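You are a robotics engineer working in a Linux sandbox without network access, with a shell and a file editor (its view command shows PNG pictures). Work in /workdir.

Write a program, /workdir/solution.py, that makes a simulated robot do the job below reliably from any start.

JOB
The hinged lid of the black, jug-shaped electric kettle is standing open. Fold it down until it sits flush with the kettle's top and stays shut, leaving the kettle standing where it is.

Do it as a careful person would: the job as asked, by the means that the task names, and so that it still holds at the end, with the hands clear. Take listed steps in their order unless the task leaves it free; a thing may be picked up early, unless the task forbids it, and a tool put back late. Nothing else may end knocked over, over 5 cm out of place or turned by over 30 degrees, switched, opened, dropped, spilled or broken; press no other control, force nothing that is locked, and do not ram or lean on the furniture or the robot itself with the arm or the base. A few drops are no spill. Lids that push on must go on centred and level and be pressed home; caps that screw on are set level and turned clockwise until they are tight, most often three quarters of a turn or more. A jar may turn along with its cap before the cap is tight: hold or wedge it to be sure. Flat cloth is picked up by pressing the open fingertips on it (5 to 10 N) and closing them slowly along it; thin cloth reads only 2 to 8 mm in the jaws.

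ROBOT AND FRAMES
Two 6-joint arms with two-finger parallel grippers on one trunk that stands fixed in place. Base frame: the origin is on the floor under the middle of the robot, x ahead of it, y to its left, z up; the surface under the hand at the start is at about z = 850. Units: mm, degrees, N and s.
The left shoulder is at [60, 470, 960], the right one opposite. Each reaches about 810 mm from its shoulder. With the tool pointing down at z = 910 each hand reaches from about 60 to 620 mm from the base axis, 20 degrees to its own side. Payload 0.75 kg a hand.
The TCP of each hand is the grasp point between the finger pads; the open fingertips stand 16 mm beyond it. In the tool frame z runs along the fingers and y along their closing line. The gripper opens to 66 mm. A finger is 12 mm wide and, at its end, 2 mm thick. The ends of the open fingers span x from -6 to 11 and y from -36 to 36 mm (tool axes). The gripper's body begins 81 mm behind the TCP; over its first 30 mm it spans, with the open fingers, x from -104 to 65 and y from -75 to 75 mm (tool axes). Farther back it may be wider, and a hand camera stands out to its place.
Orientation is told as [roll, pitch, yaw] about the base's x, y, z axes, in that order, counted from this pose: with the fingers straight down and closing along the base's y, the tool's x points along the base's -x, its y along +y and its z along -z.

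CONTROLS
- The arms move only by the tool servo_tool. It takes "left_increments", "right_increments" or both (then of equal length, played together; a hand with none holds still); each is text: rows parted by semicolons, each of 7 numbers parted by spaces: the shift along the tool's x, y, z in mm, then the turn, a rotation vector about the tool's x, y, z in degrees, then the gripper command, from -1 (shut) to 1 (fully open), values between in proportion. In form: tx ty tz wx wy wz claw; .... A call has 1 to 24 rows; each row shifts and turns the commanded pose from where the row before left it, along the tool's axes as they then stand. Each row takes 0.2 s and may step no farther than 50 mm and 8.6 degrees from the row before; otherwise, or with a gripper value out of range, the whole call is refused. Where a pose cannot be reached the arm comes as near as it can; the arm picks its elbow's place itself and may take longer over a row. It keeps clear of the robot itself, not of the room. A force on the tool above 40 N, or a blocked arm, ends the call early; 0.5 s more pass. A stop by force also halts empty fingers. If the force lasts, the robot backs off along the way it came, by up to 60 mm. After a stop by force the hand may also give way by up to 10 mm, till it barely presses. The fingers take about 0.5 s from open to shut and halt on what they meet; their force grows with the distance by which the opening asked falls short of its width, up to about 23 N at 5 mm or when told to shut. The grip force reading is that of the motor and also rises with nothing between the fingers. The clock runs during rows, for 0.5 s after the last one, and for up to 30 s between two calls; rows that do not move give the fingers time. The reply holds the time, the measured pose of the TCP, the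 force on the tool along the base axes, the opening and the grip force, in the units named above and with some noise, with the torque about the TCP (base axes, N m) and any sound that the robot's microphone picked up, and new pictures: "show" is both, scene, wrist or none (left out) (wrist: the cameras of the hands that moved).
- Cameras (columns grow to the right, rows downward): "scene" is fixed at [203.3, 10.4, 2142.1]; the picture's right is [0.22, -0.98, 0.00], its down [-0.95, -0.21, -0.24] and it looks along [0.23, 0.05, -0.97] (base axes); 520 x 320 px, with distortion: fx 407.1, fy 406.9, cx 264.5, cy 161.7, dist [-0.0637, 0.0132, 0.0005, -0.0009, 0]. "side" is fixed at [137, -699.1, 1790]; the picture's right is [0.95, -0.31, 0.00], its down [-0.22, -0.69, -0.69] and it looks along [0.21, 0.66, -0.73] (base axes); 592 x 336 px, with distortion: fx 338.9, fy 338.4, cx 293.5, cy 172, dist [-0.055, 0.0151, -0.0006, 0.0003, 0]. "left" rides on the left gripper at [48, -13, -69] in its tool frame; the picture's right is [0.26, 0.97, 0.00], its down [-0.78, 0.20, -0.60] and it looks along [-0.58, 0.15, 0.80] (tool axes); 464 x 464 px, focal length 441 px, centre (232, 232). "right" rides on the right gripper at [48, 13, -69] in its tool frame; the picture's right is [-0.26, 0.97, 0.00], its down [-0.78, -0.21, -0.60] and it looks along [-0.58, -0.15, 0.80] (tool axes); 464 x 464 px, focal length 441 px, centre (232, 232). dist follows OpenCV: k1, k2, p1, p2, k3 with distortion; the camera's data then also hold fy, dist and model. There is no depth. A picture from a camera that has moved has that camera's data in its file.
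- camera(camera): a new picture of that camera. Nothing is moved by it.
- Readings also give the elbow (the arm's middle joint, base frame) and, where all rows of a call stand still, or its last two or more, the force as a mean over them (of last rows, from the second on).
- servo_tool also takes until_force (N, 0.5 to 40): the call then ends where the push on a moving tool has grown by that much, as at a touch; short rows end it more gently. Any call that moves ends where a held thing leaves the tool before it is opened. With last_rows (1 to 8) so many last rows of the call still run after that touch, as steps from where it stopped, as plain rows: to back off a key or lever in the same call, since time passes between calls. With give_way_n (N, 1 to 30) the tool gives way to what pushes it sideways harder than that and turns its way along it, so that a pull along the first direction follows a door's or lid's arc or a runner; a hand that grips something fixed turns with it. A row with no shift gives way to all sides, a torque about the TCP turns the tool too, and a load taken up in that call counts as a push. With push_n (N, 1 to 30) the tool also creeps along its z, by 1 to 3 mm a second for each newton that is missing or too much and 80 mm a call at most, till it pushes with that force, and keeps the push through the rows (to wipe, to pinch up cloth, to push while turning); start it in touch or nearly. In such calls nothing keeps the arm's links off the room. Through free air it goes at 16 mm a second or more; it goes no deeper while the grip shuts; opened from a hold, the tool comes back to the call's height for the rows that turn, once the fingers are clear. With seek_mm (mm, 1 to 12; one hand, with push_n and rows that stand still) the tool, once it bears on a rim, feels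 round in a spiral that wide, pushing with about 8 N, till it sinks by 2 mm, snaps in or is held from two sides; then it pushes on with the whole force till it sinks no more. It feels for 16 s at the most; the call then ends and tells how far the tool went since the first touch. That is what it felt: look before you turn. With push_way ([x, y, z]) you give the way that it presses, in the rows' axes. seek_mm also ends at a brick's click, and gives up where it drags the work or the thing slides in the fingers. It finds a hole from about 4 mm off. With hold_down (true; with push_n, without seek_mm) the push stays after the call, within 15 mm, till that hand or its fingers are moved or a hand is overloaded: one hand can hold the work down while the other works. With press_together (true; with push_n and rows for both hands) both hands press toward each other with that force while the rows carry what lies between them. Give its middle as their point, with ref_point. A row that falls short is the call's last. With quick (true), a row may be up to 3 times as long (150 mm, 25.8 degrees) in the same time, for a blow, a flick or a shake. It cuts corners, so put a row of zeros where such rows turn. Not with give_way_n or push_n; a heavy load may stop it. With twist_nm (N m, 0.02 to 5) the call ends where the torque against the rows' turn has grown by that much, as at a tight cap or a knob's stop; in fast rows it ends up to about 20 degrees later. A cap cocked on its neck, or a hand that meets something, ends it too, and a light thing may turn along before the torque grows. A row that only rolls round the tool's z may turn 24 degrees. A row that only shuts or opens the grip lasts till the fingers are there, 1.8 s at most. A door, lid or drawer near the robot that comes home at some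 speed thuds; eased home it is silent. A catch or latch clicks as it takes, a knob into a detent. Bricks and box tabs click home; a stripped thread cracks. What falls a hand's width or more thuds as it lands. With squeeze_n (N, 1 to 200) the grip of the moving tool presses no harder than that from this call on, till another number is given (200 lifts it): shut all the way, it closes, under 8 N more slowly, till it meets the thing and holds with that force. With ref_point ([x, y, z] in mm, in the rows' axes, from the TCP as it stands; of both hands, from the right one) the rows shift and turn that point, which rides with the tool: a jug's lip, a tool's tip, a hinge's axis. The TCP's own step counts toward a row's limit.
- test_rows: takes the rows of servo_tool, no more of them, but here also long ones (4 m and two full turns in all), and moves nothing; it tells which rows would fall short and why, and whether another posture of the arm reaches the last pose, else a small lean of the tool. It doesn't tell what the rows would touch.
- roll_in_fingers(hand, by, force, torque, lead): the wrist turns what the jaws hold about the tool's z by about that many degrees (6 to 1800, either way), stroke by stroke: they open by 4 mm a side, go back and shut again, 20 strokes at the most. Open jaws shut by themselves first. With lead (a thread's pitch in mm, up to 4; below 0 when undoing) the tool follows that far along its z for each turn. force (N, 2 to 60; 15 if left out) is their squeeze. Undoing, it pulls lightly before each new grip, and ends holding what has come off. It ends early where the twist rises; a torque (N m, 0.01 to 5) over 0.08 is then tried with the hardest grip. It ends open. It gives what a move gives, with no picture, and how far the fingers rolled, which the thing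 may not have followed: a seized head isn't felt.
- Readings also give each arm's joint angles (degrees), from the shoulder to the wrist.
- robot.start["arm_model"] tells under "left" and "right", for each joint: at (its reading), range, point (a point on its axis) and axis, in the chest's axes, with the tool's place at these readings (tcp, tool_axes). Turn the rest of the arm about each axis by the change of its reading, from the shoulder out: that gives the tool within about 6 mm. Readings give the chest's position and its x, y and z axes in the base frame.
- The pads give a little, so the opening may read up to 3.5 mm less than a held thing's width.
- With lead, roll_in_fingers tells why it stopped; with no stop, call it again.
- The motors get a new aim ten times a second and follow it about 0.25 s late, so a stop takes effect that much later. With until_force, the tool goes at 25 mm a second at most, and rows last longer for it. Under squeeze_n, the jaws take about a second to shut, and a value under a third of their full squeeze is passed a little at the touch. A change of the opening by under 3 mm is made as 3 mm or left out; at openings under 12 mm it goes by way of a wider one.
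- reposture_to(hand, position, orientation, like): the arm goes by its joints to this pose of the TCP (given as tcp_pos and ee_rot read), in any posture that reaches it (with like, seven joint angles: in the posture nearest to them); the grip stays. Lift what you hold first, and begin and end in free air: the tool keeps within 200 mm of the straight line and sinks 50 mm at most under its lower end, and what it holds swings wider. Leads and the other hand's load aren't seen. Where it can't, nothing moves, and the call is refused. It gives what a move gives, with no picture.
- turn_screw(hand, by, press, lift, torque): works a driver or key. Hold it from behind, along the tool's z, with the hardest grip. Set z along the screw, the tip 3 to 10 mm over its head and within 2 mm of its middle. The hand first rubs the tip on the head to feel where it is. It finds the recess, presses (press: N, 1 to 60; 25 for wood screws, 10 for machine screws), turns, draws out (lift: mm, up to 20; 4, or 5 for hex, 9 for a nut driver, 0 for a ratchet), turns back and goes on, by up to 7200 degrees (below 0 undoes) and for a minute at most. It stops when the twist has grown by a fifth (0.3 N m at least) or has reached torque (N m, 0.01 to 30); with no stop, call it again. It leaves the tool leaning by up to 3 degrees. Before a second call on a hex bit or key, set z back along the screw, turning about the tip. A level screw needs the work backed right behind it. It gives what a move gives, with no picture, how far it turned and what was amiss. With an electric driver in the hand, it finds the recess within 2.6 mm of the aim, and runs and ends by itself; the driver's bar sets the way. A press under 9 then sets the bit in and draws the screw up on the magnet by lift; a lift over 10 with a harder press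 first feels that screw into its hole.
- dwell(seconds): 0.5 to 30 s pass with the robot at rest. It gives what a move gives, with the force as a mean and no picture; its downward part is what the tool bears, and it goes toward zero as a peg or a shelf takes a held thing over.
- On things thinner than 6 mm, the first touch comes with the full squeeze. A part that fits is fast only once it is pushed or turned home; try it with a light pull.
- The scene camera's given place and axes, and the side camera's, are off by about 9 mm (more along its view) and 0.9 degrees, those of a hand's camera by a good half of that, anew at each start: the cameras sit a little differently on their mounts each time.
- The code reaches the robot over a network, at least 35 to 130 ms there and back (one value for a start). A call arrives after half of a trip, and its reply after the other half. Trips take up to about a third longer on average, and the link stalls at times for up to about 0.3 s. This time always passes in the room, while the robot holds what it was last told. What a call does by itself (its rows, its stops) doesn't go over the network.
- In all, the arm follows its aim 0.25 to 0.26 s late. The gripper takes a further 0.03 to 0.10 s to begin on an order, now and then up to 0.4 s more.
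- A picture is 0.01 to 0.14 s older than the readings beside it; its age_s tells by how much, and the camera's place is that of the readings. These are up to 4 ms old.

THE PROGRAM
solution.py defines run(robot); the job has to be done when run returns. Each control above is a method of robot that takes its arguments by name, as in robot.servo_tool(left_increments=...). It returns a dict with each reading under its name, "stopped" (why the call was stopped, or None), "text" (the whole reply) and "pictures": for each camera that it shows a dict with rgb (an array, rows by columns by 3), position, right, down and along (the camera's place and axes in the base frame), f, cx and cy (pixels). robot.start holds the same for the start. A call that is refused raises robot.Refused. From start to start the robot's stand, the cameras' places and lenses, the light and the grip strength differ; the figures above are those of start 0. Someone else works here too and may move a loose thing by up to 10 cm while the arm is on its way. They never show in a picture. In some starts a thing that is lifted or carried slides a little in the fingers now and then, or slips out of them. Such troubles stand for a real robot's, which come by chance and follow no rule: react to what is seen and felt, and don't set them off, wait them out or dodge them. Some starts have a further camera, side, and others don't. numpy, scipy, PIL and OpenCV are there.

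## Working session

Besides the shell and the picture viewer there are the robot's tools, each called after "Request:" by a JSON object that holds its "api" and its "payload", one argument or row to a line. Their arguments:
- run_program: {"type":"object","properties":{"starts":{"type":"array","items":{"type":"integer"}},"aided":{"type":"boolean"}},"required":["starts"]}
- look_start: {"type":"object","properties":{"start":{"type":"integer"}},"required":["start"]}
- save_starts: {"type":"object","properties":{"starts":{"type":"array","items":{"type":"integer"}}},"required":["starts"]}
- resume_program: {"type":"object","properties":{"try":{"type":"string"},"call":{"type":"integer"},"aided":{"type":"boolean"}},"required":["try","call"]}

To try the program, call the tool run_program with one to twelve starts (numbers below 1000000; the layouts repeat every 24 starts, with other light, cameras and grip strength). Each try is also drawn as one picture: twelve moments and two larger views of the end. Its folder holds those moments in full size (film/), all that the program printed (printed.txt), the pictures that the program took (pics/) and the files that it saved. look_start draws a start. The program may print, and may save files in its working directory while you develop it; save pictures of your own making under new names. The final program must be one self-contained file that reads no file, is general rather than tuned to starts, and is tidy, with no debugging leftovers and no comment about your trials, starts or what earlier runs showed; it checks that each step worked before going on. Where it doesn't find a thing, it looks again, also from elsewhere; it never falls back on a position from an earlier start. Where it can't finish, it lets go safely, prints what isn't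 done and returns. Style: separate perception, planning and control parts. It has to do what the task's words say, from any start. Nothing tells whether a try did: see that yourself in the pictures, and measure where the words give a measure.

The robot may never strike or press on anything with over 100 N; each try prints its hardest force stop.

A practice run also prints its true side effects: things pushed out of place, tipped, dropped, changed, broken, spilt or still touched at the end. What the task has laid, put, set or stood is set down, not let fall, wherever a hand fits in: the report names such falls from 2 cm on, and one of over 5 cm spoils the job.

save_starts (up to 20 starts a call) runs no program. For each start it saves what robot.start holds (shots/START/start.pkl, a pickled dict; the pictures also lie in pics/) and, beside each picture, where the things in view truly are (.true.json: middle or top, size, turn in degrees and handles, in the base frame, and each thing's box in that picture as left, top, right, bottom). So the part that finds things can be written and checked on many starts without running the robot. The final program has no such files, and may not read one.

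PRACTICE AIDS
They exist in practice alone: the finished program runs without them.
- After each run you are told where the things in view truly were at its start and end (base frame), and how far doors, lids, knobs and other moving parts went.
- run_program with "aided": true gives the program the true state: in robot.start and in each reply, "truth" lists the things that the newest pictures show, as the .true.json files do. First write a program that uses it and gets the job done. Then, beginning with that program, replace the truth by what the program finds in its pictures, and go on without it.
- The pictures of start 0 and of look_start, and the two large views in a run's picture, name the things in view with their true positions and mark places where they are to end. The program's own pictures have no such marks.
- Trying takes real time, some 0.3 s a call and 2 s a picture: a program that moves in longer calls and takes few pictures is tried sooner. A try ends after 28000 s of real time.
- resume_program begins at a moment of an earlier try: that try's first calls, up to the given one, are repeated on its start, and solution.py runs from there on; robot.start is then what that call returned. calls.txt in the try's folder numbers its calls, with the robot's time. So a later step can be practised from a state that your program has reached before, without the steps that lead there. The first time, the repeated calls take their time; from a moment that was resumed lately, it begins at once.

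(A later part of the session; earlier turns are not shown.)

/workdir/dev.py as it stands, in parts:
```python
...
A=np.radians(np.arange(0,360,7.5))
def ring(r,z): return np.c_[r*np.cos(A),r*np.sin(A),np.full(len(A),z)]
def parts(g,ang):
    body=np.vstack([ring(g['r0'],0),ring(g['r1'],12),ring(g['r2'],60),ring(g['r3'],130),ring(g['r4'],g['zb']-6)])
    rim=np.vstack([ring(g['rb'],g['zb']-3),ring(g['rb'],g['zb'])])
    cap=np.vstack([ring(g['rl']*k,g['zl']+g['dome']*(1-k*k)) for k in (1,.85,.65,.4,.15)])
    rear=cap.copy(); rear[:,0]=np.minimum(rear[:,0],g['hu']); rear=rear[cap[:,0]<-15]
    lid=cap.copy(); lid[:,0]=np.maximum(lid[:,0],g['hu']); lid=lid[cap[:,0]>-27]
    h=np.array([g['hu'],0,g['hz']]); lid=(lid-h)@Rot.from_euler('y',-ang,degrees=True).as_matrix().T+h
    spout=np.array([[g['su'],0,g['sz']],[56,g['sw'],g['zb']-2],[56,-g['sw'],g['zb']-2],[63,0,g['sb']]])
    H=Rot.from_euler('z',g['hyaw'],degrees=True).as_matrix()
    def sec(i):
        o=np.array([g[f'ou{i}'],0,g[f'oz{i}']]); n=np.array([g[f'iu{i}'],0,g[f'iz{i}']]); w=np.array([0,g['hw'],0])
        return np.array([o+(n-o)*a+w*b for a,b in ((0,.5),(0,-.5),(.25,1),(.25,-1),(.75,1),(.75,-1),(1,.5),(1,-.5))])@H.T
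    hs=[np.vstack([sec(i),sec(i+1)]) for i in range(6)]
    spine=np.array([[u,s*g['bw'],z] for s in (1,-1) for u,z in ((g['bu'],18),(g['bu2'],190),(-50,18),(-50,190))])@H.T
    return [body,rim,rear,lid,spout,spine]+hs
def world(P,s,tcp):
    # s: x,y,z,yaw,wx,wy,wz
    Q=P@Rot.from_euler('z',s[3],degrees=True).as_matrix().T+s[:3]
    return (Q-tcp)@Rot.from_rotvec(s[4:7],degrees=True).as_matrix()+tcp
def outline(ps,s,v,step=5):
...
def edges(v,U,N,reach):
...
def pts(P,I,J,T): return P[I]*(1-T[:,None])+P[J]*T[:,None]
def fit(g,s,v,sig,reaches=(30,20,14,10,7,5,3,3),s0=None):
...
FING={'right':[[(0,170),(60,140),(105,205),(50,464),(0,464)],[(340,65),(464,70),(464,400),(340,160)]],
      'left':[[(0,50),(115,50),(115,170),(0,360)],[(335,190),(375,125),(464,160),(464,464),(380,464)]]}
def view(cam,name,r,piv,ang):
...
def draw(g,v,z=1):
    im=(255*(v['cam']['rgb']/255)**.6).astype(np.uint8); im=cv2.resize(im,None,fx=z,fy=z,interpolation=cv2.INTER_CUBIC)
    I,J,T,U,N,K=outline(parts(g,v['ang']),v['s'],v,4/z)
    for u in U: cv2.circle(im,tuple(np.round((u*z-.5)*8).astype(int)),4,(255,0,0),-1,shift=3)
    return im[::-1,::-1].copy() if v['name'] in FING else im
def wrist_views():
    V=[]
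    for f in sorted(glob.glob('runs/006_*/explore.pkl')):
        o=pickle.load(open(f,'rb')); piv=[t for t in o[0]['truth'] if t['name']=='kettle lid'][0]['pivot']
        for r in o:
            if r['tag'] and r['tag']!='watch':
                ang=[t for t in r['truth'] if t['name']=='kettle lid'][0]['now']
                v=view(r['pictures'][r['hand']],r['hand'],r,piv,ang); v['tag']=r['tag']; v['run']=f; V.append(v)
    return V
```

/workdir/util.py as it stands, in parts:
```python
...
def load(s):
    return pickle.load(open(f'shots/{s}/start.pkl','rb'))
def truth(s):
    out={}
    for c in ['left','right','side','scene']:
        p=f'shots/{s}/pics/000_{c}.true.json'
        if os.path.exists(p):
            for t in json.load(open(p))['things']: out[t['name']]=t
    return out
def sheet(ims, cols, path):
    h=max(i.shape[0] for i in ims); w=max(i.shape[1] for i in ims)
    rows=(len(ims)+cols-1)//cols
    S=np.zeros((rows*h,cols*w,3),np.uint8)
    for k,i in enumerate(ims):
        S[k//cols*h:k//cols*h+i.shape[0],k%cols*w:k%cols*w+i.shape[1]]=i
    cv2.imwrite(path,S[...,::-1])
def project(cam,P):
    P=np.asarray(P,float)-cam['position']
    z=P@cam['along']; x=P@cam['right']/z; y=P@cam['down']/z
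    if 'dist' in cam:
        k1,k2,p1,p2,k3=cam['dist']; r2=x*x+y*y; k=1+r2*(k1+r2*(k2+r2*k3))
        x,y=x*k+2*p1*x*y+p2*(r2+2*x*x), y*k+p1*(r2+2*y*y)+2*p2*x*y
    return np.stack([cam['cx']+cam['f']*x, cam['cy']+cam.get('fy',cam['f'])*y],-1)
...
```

View /workdir/v/a.png

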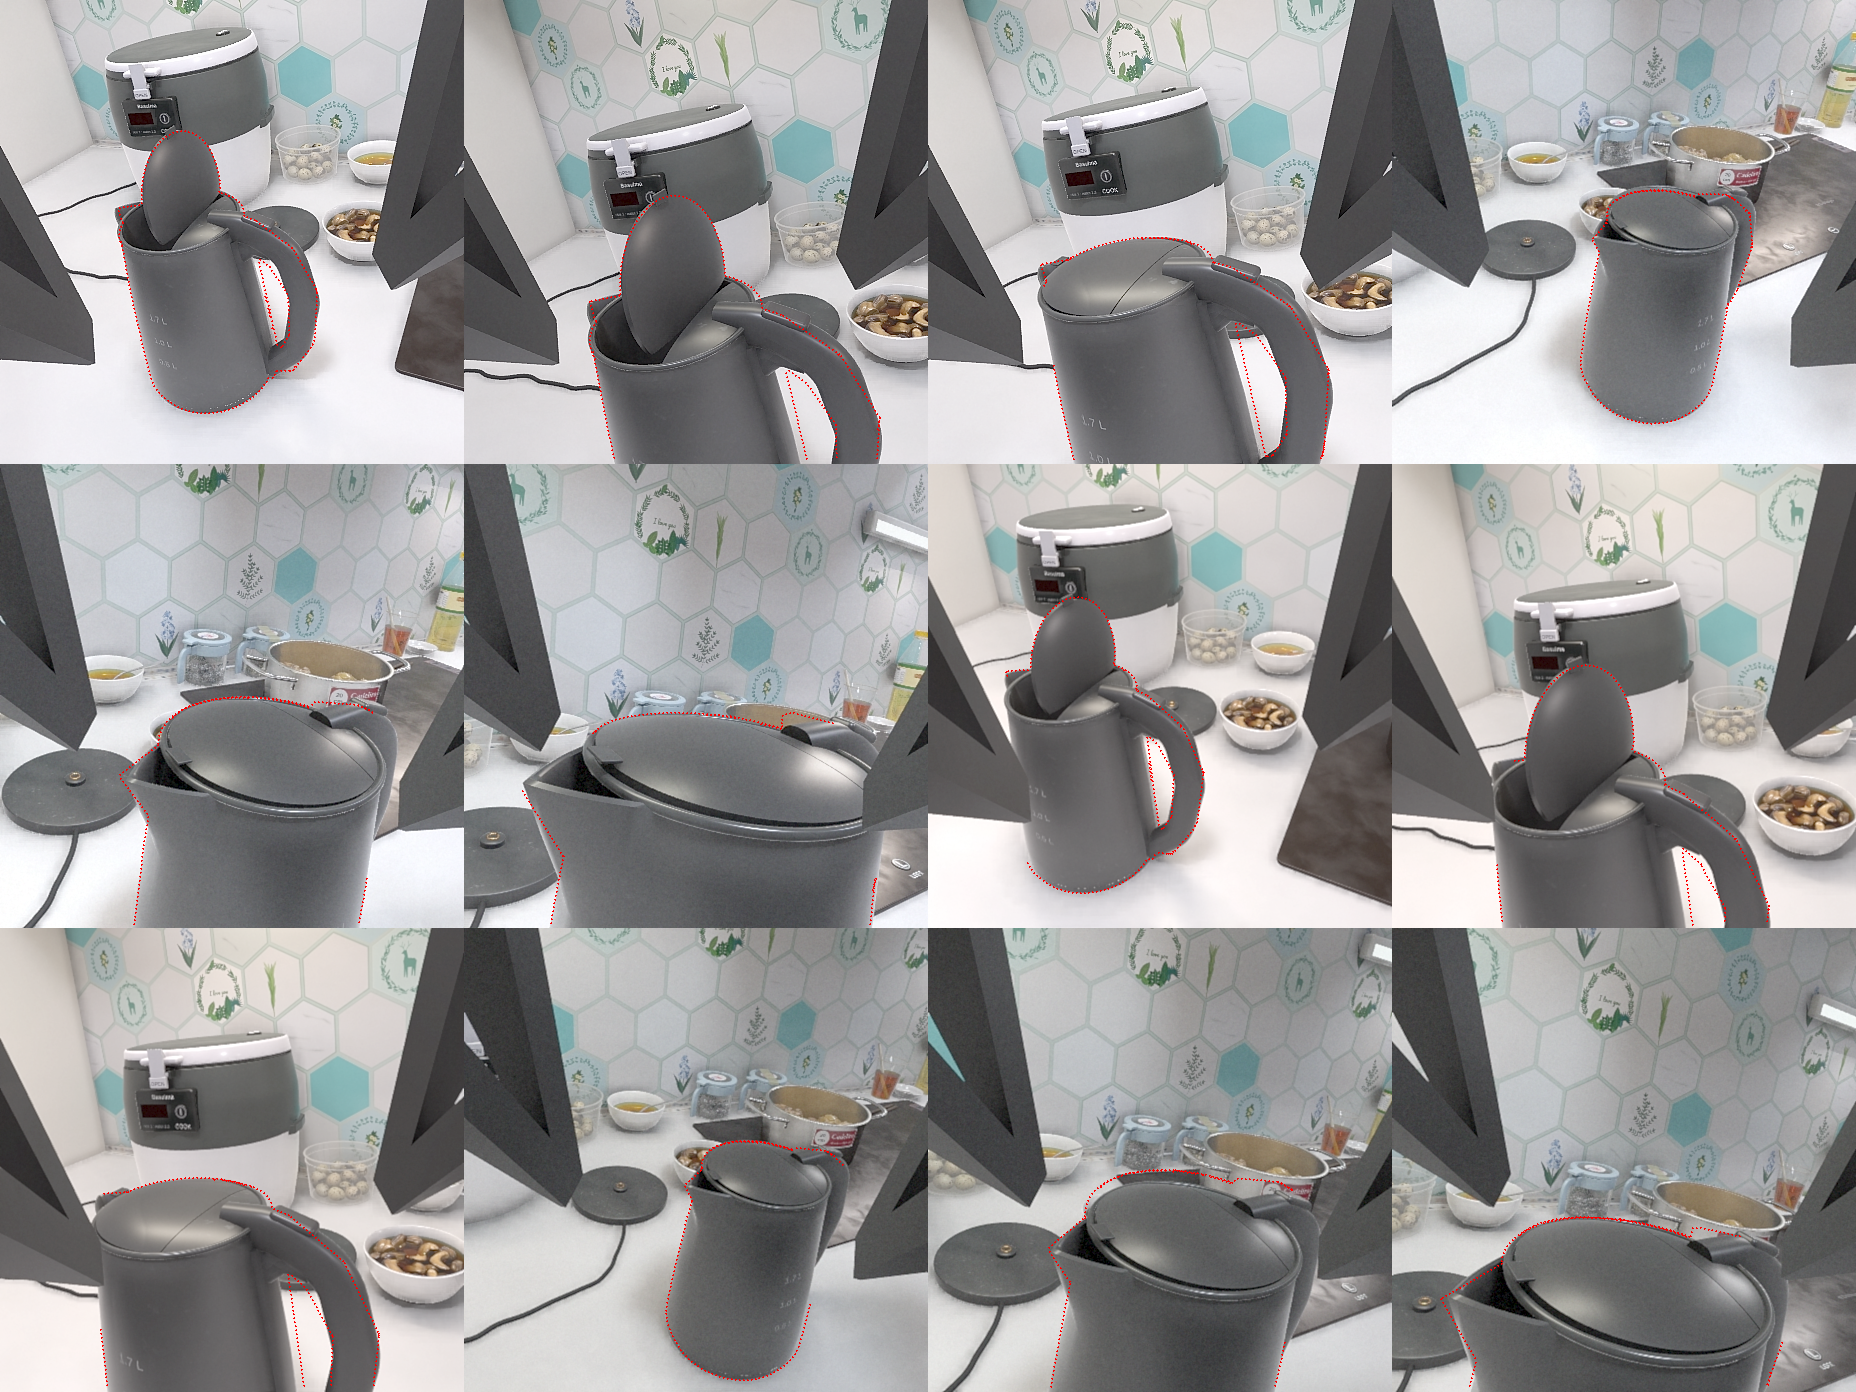

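```bash
cd /workdir; cat > ba.py <<'E'
from dev import *
V=wrist_views()
for f,names in (('runs/003_start0',None),('runs/004_start0',None),('runs/005_start0',None)):
    o=pickle.load(open(f+'/explore.pkl','rb'))
    for i,r in enumerate(o):
        l=[t for t in r['truth'] if t['name']=='kettle lid'][0]
        for n in ('left','right'):
            if n in r['pictures'] and r[n+'_opening']>60 and (f[5:8]=='003' or (f[5:8]=='004' and (n=='right' or i in(0,14))) or (f[5:8]=='005' and n=='left')):
                v=view(r['pictures'][n],n,r,l['pivot'],l['now']); v['tag']='x'; v['run']=f; V.append(v)
for s in os.listdir('shots'):
    d=load(s); l=truth(s)['kettle lid']
    for n in ('scene','side'):
        v=view(d['pictures'][n],n,d,l['pivot'],l['now']); v['tag']=n; v['run']=s; V.append(v)
g=dict(G); g['bu']=-78; g['bu2']=-64; g['bw']=10
sigw=np.array([5,5,5,1,4,4,4.]); sigf=np.array([9,9,12,1,.7,.7,.7])
keys=[k for k in g if k not in('hu','hz')]; g0=dict(g); keys.append('hu')
for v in V: v['sig']=sigw if v['name'] in FING else sigf
for it in range(9):
    Hg=np.eye(len(keys))/8.**2; bg=np.array([g[k]-g0[k] for k in keys])/8.**2
    dP={}
    for v in V:
        v['true'][1]=v.setdefault('py',v['true'][1]-22)-g['hu']
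        if it in(0,4): v['s'],v['q']=fit(g,v['true'],v,v['sig'],(30,20,14,10,7,5,3,3) if v['name'] in FING else (12,8,5,3,3))
        else: v['s'],v['q']=fit(g,v['s'],v,v['sig'],(6,4,3),s0=v['true'])
        if v['q']<(.3 if it<4 else .45): continue
        a=v['ang']
        if a not in dP:
            P=np.vstack(parts(g,a)); dP[a]=(P,[(np.vstack(parts({**g,k:g[k]+.01},a))-P)/.01 for k in keys])
        P,D=dP[a]; s=v['s']
        reach=(8 if it<4 else 4) if v['name'] in FING else 3
        I,J,T,U,N,K=outline(parts(g,a),s,v); X=pts(P,I,J,T); off,st=edges(v,U,N,reach)
        f=lambda X,s:(project(v['cam'],world(X,s,v['tcp']))*N).sum(1)
        f0=f(X,s); r=-off
        Js=np.stack([(f(X,s+d*.01)-f0)/.01 for d in np.eye(7)],1)
        JX=np.stack([(f(X+d*.01,s)-f0)/.01 for d in np.eye(3)],1)
        Jg=np.stack([(JX*pts(d,I,J,T)).sum(1) for d in D],1)
        if 1: Jg[:,-1]-=Js[:,1]*0
        w=np.clip(st/.3,0,1)/(1+(r/(reach/3))**2)/4
        Hs=Js.T@(Js*w[:,None])+np.diag(1/v['sig']**2); bs=Js.T@(w*r)+(s-v['true'])/v['sig']**2
        C=Jg.T@(Js*w[:,None]); Hi=np.linalg.inv(Hs)
        Hg+=Jg.T@(Jg*w[:,None])-C@Hi@C.T; bg+=Jg.T@(w*r)-C@Hi@bs
    d=-np.linalg.solve(Hg,bg)
    for k,x in zip(keys,d): g[k]+=x
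    print(it,np.mean([v['q'] for v in V]).round(3),abs(d).max().round(2))
print({k:round(float(x),1) for k,x in g.items()})
for t in ('far','near','after','close','check','scene','side'):
  for n in ('left','right','scene','side'):
    E=np.array([v['s']-v['true'] for v in V if v['tag']==t and v['name']==n])
    if len(E): print(t,n,E.mean(0).round(1),E.std(0).round(1),np.mean([v['q'] for v in V if v['tag']==t and v['name']==n]).round(2))
pickle.dump((g,[v['s'] for v in V]),open('ba.pkl','wb'))
sheet([draw(g,v) for v in [V[i] for i in (0,1,2,3,4,6,56,59,60,63,64,65)]],4,'v/a.png')
E
time python3 ba.py
```

```text
0 nan 15.12
1 nan 4.31
2 nan 5.81
3 nan 7.61
numpy/_core/fromnumeric.py:3860: RuntimeWarning: Mean of empty slice.
  return _methods._mean(a, axis=axis, dtype=dtype,
numpy/_core/_methods.py:144: RuntimeWarning: invalid value encountered in scalar divide
  ret = ret.dtype.type(ret / rcount)
Traceback (most recent call last):
  File "/workdir/ba.py", line 28, in <module>
    P=np.vstack(parts(g,a)); dP[a]=(P,[(np.vstack(parts({**g,k:g[k]+.01},a))-P)/.01 for k in keys])
                                        ~~~~~~~~~~~~~~~~~~~~~~~~~~~~~~~~~~~~^~
ValueError: operands could not be broadcast together with shapes (709,3) (711,3) 

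real	0m16.770s
user	0m14.766s
sys	0m0.453s
```

View /workdir/v/a.png

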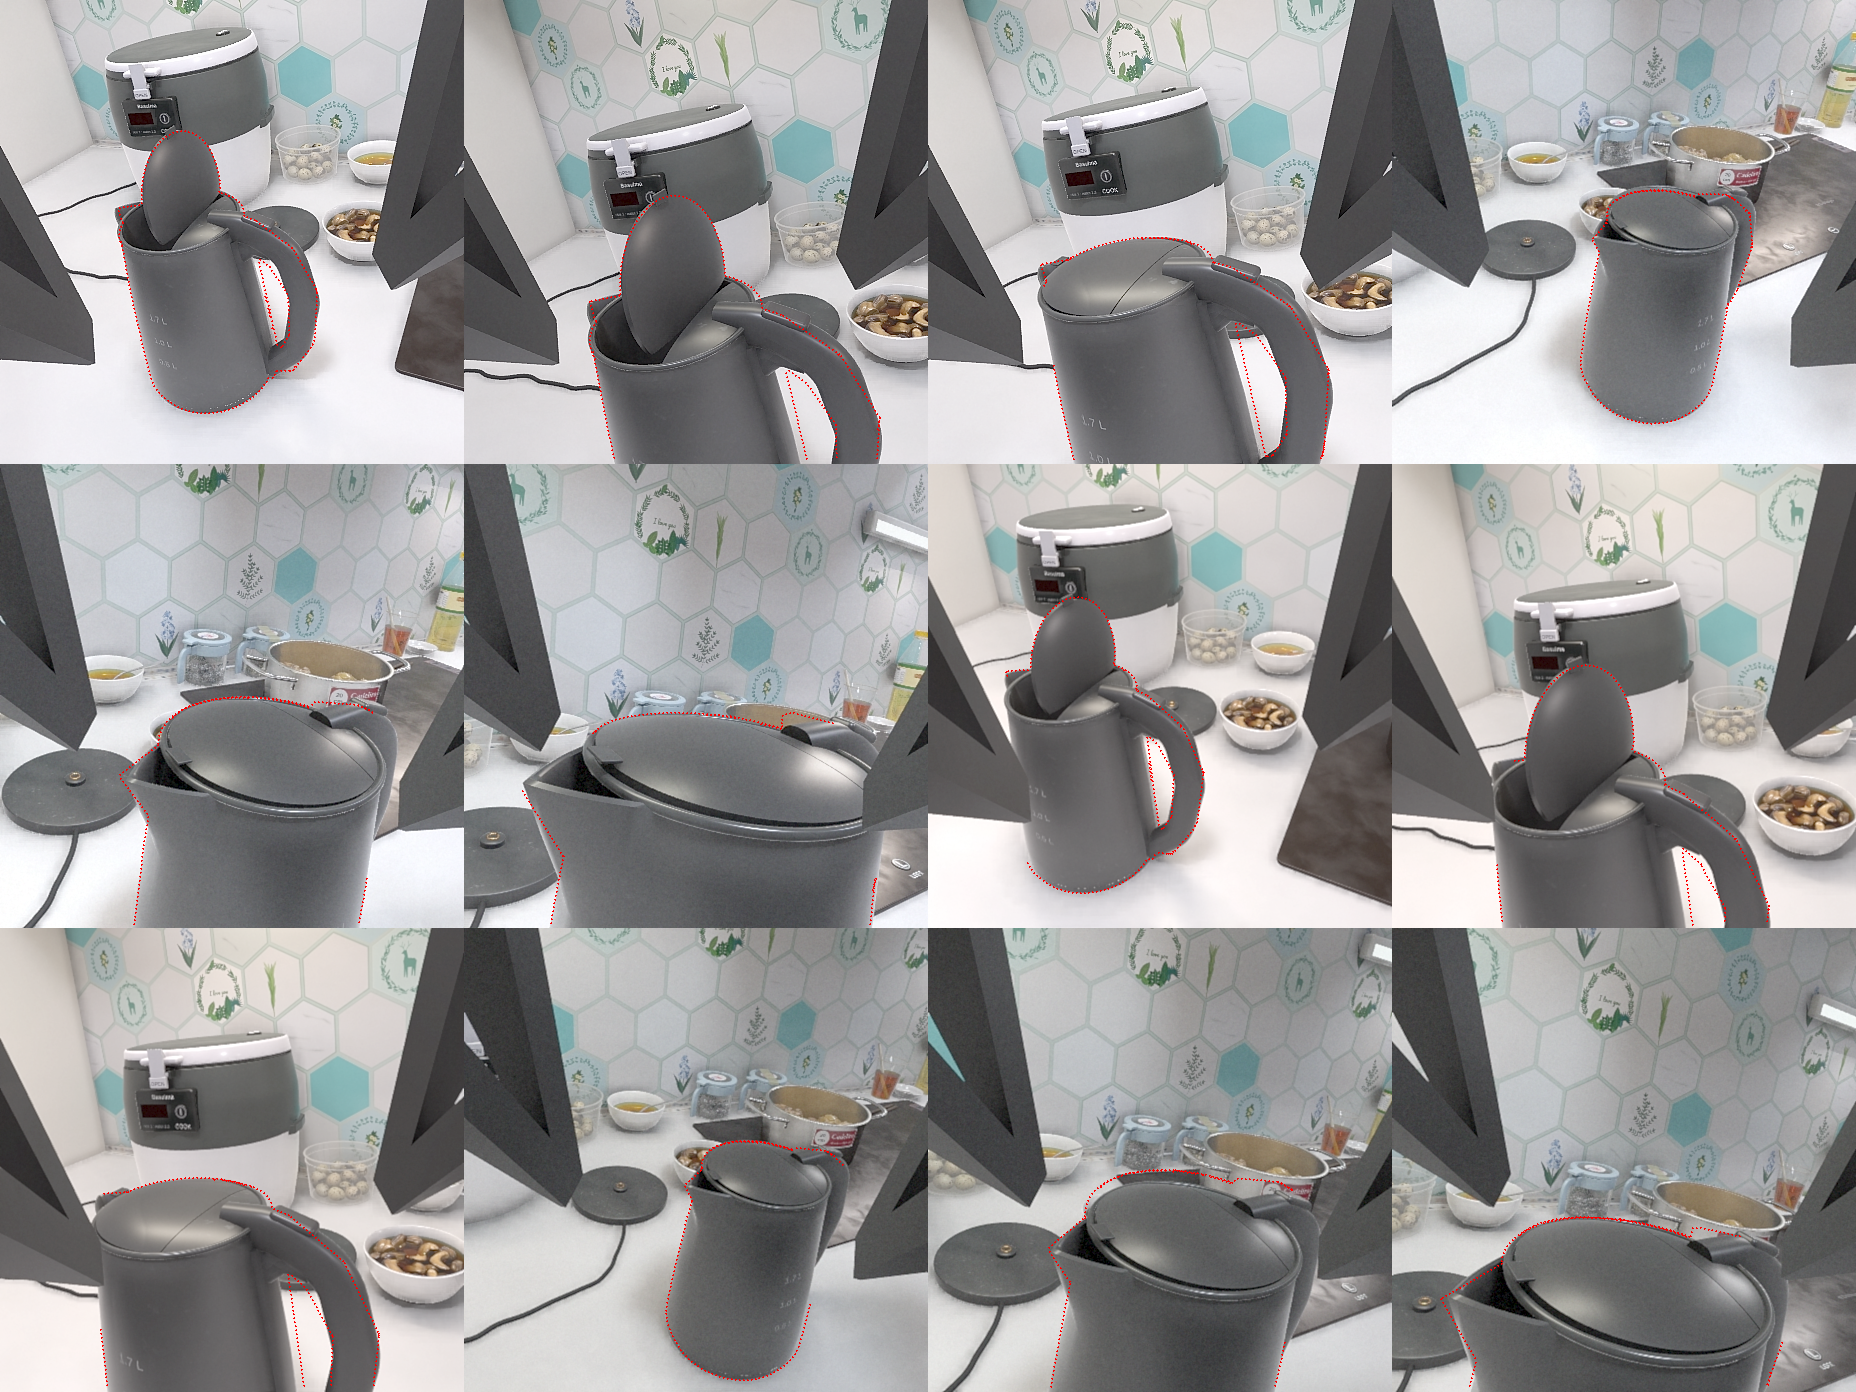

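```bash
cd /workdir; sed -i 's/; rear=rear\[cap\[:,0\]<-15\]/; rear=rear[CU<-.2]/; s/; lid=lid\[cap\[:,0\]>-27\]/; lid=lid[CU>-.5]/' dev.py; sed -i 's/^def ring(r,z)/CU=np.concatenate([k*np.cos(A) for k in (1,.85,.65,.4,.15)])+.001\ndef ring(r,z)/' dev.py
sed -i "s/if v\['q'\]<(.3 if it<4 else .45): continue/if not v['q']>=(.3 if it<4 else .45): continue/; s/np.mean(\[v\['q'\]/np.nanmean([v['q']/g; s/for it in range(9)/for it in range(12)/" ba.py; time python3 ba.py 2>&1 | grep -v -i "warn\|return _m\|ret = "
```

```text
0 0.673 14.33
1 0.735 6.8
2 0.769 7.88
3 0.776 5.45
4 0.783 2.59
5 0.788 7.2
6 0.79 6.13
7 0.796 1.76
8 0.798 3.5
9 0.801 2.35
10 0.801 2.65
11 0.802 2.92
{'r0': 75.4, 'r1': 75.4, 'r2': 73.5, 'r3': 67.4, 'r4': 60.3, 'rb': 61.1, 'zb': 205.2, 'dome': 6.9, 'rl': 58.6, 'hu': -24.2, 'hz': 212.0, 'zl': 205.7, 'su': 83.7, 'sz': 206.0, 'sw': 29.0, 'sb': 146.5, 'hw': 9.5, 'hyaw': 3.5, 'ou0': -54.9, 'oz0': 215.5, 'ou1': -89.7, 'oz1': 205.2, 'ou2': -123.4, 'oz2': 189.3, 'ou3': -137.6, 'oz3': 127.3, 'ou4': -129.5, 'oz4': 77.5, 'ou5': -120.9, 'oz5': 48.9, 'ou6': -79.3, 'oz6': 3.0, 'iu0': -24.8, 'iz0': 201.2, 'iu1': -66.0, 'iz1': 180.4, 'iu2': -99.5, 'iz2': 171.6, 'iu3': -109.8, 'iz3': 125.1, 'iu4': -103.1, 'iz4': 89.0, 'iu5': -97.9, 'iz5': 63.9, 'iu6': -74.5, 'iz6': 38.9, 'bu': -80.8, 'bu2': -64.8, 'bw': 12.1}
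far left [ 1.3 -1.5 -0.5  0.  -0.1  1.   0.5] [1.8 1.3 3.4 0.2 1.4 1.6 2. ] 0.68
far right [-0.9 -0.7 -1.9 -0.1 -0.4  0.3  1. ] [2.8 2.  2.6 0.2 2.3 2.3 3.2] 0.86
near left [-0.7 -1.7 -0.7  0.1 -0.3  2.9  1.5] [3.1 2.9 5.5 0.2 1.9 1.6 2.2] 0.55
near right [-0.9 -0.5 -2.3 -0.1 -0.5  0.3  1.2] [3.1 2.1 3.4 0.2 2.6 2.6 3. ] 0.75
after right [-0.7 -0.3 -0.  -0.1 -0.2 -0.4  1.4] [3.2 1.9 3.4 0.3 2.5 2.7 3. ] 0.82
close left [ 0.8 -2.   1.1  0.  -0.4  1.3  0.6] [3.9 4.2 2.7 0.2 2.  1.9 1.3] 0.67
check left [-0.6 -1.4  2.   0.1 -0.6  0.9  0.3] [3.4 3.8 3.2 0.2 1.9 1.6 1.5] 0.75
scene scene [ 1.3  0.6  0.1  0.1 -0.1  0.1 -0. ] [2.6 2.4 4.3 0.2 0.3 0.3 0.1] 0.86
side side [ 1.5  1.2 -2.6  0.  -0.1  0.1 -0.1] [2.1 3.2 3.2 0.2 0.3 0.3 0.2] 0.93
real	0m40.595s
user	0m39.318s
sys	0m0.246s
```

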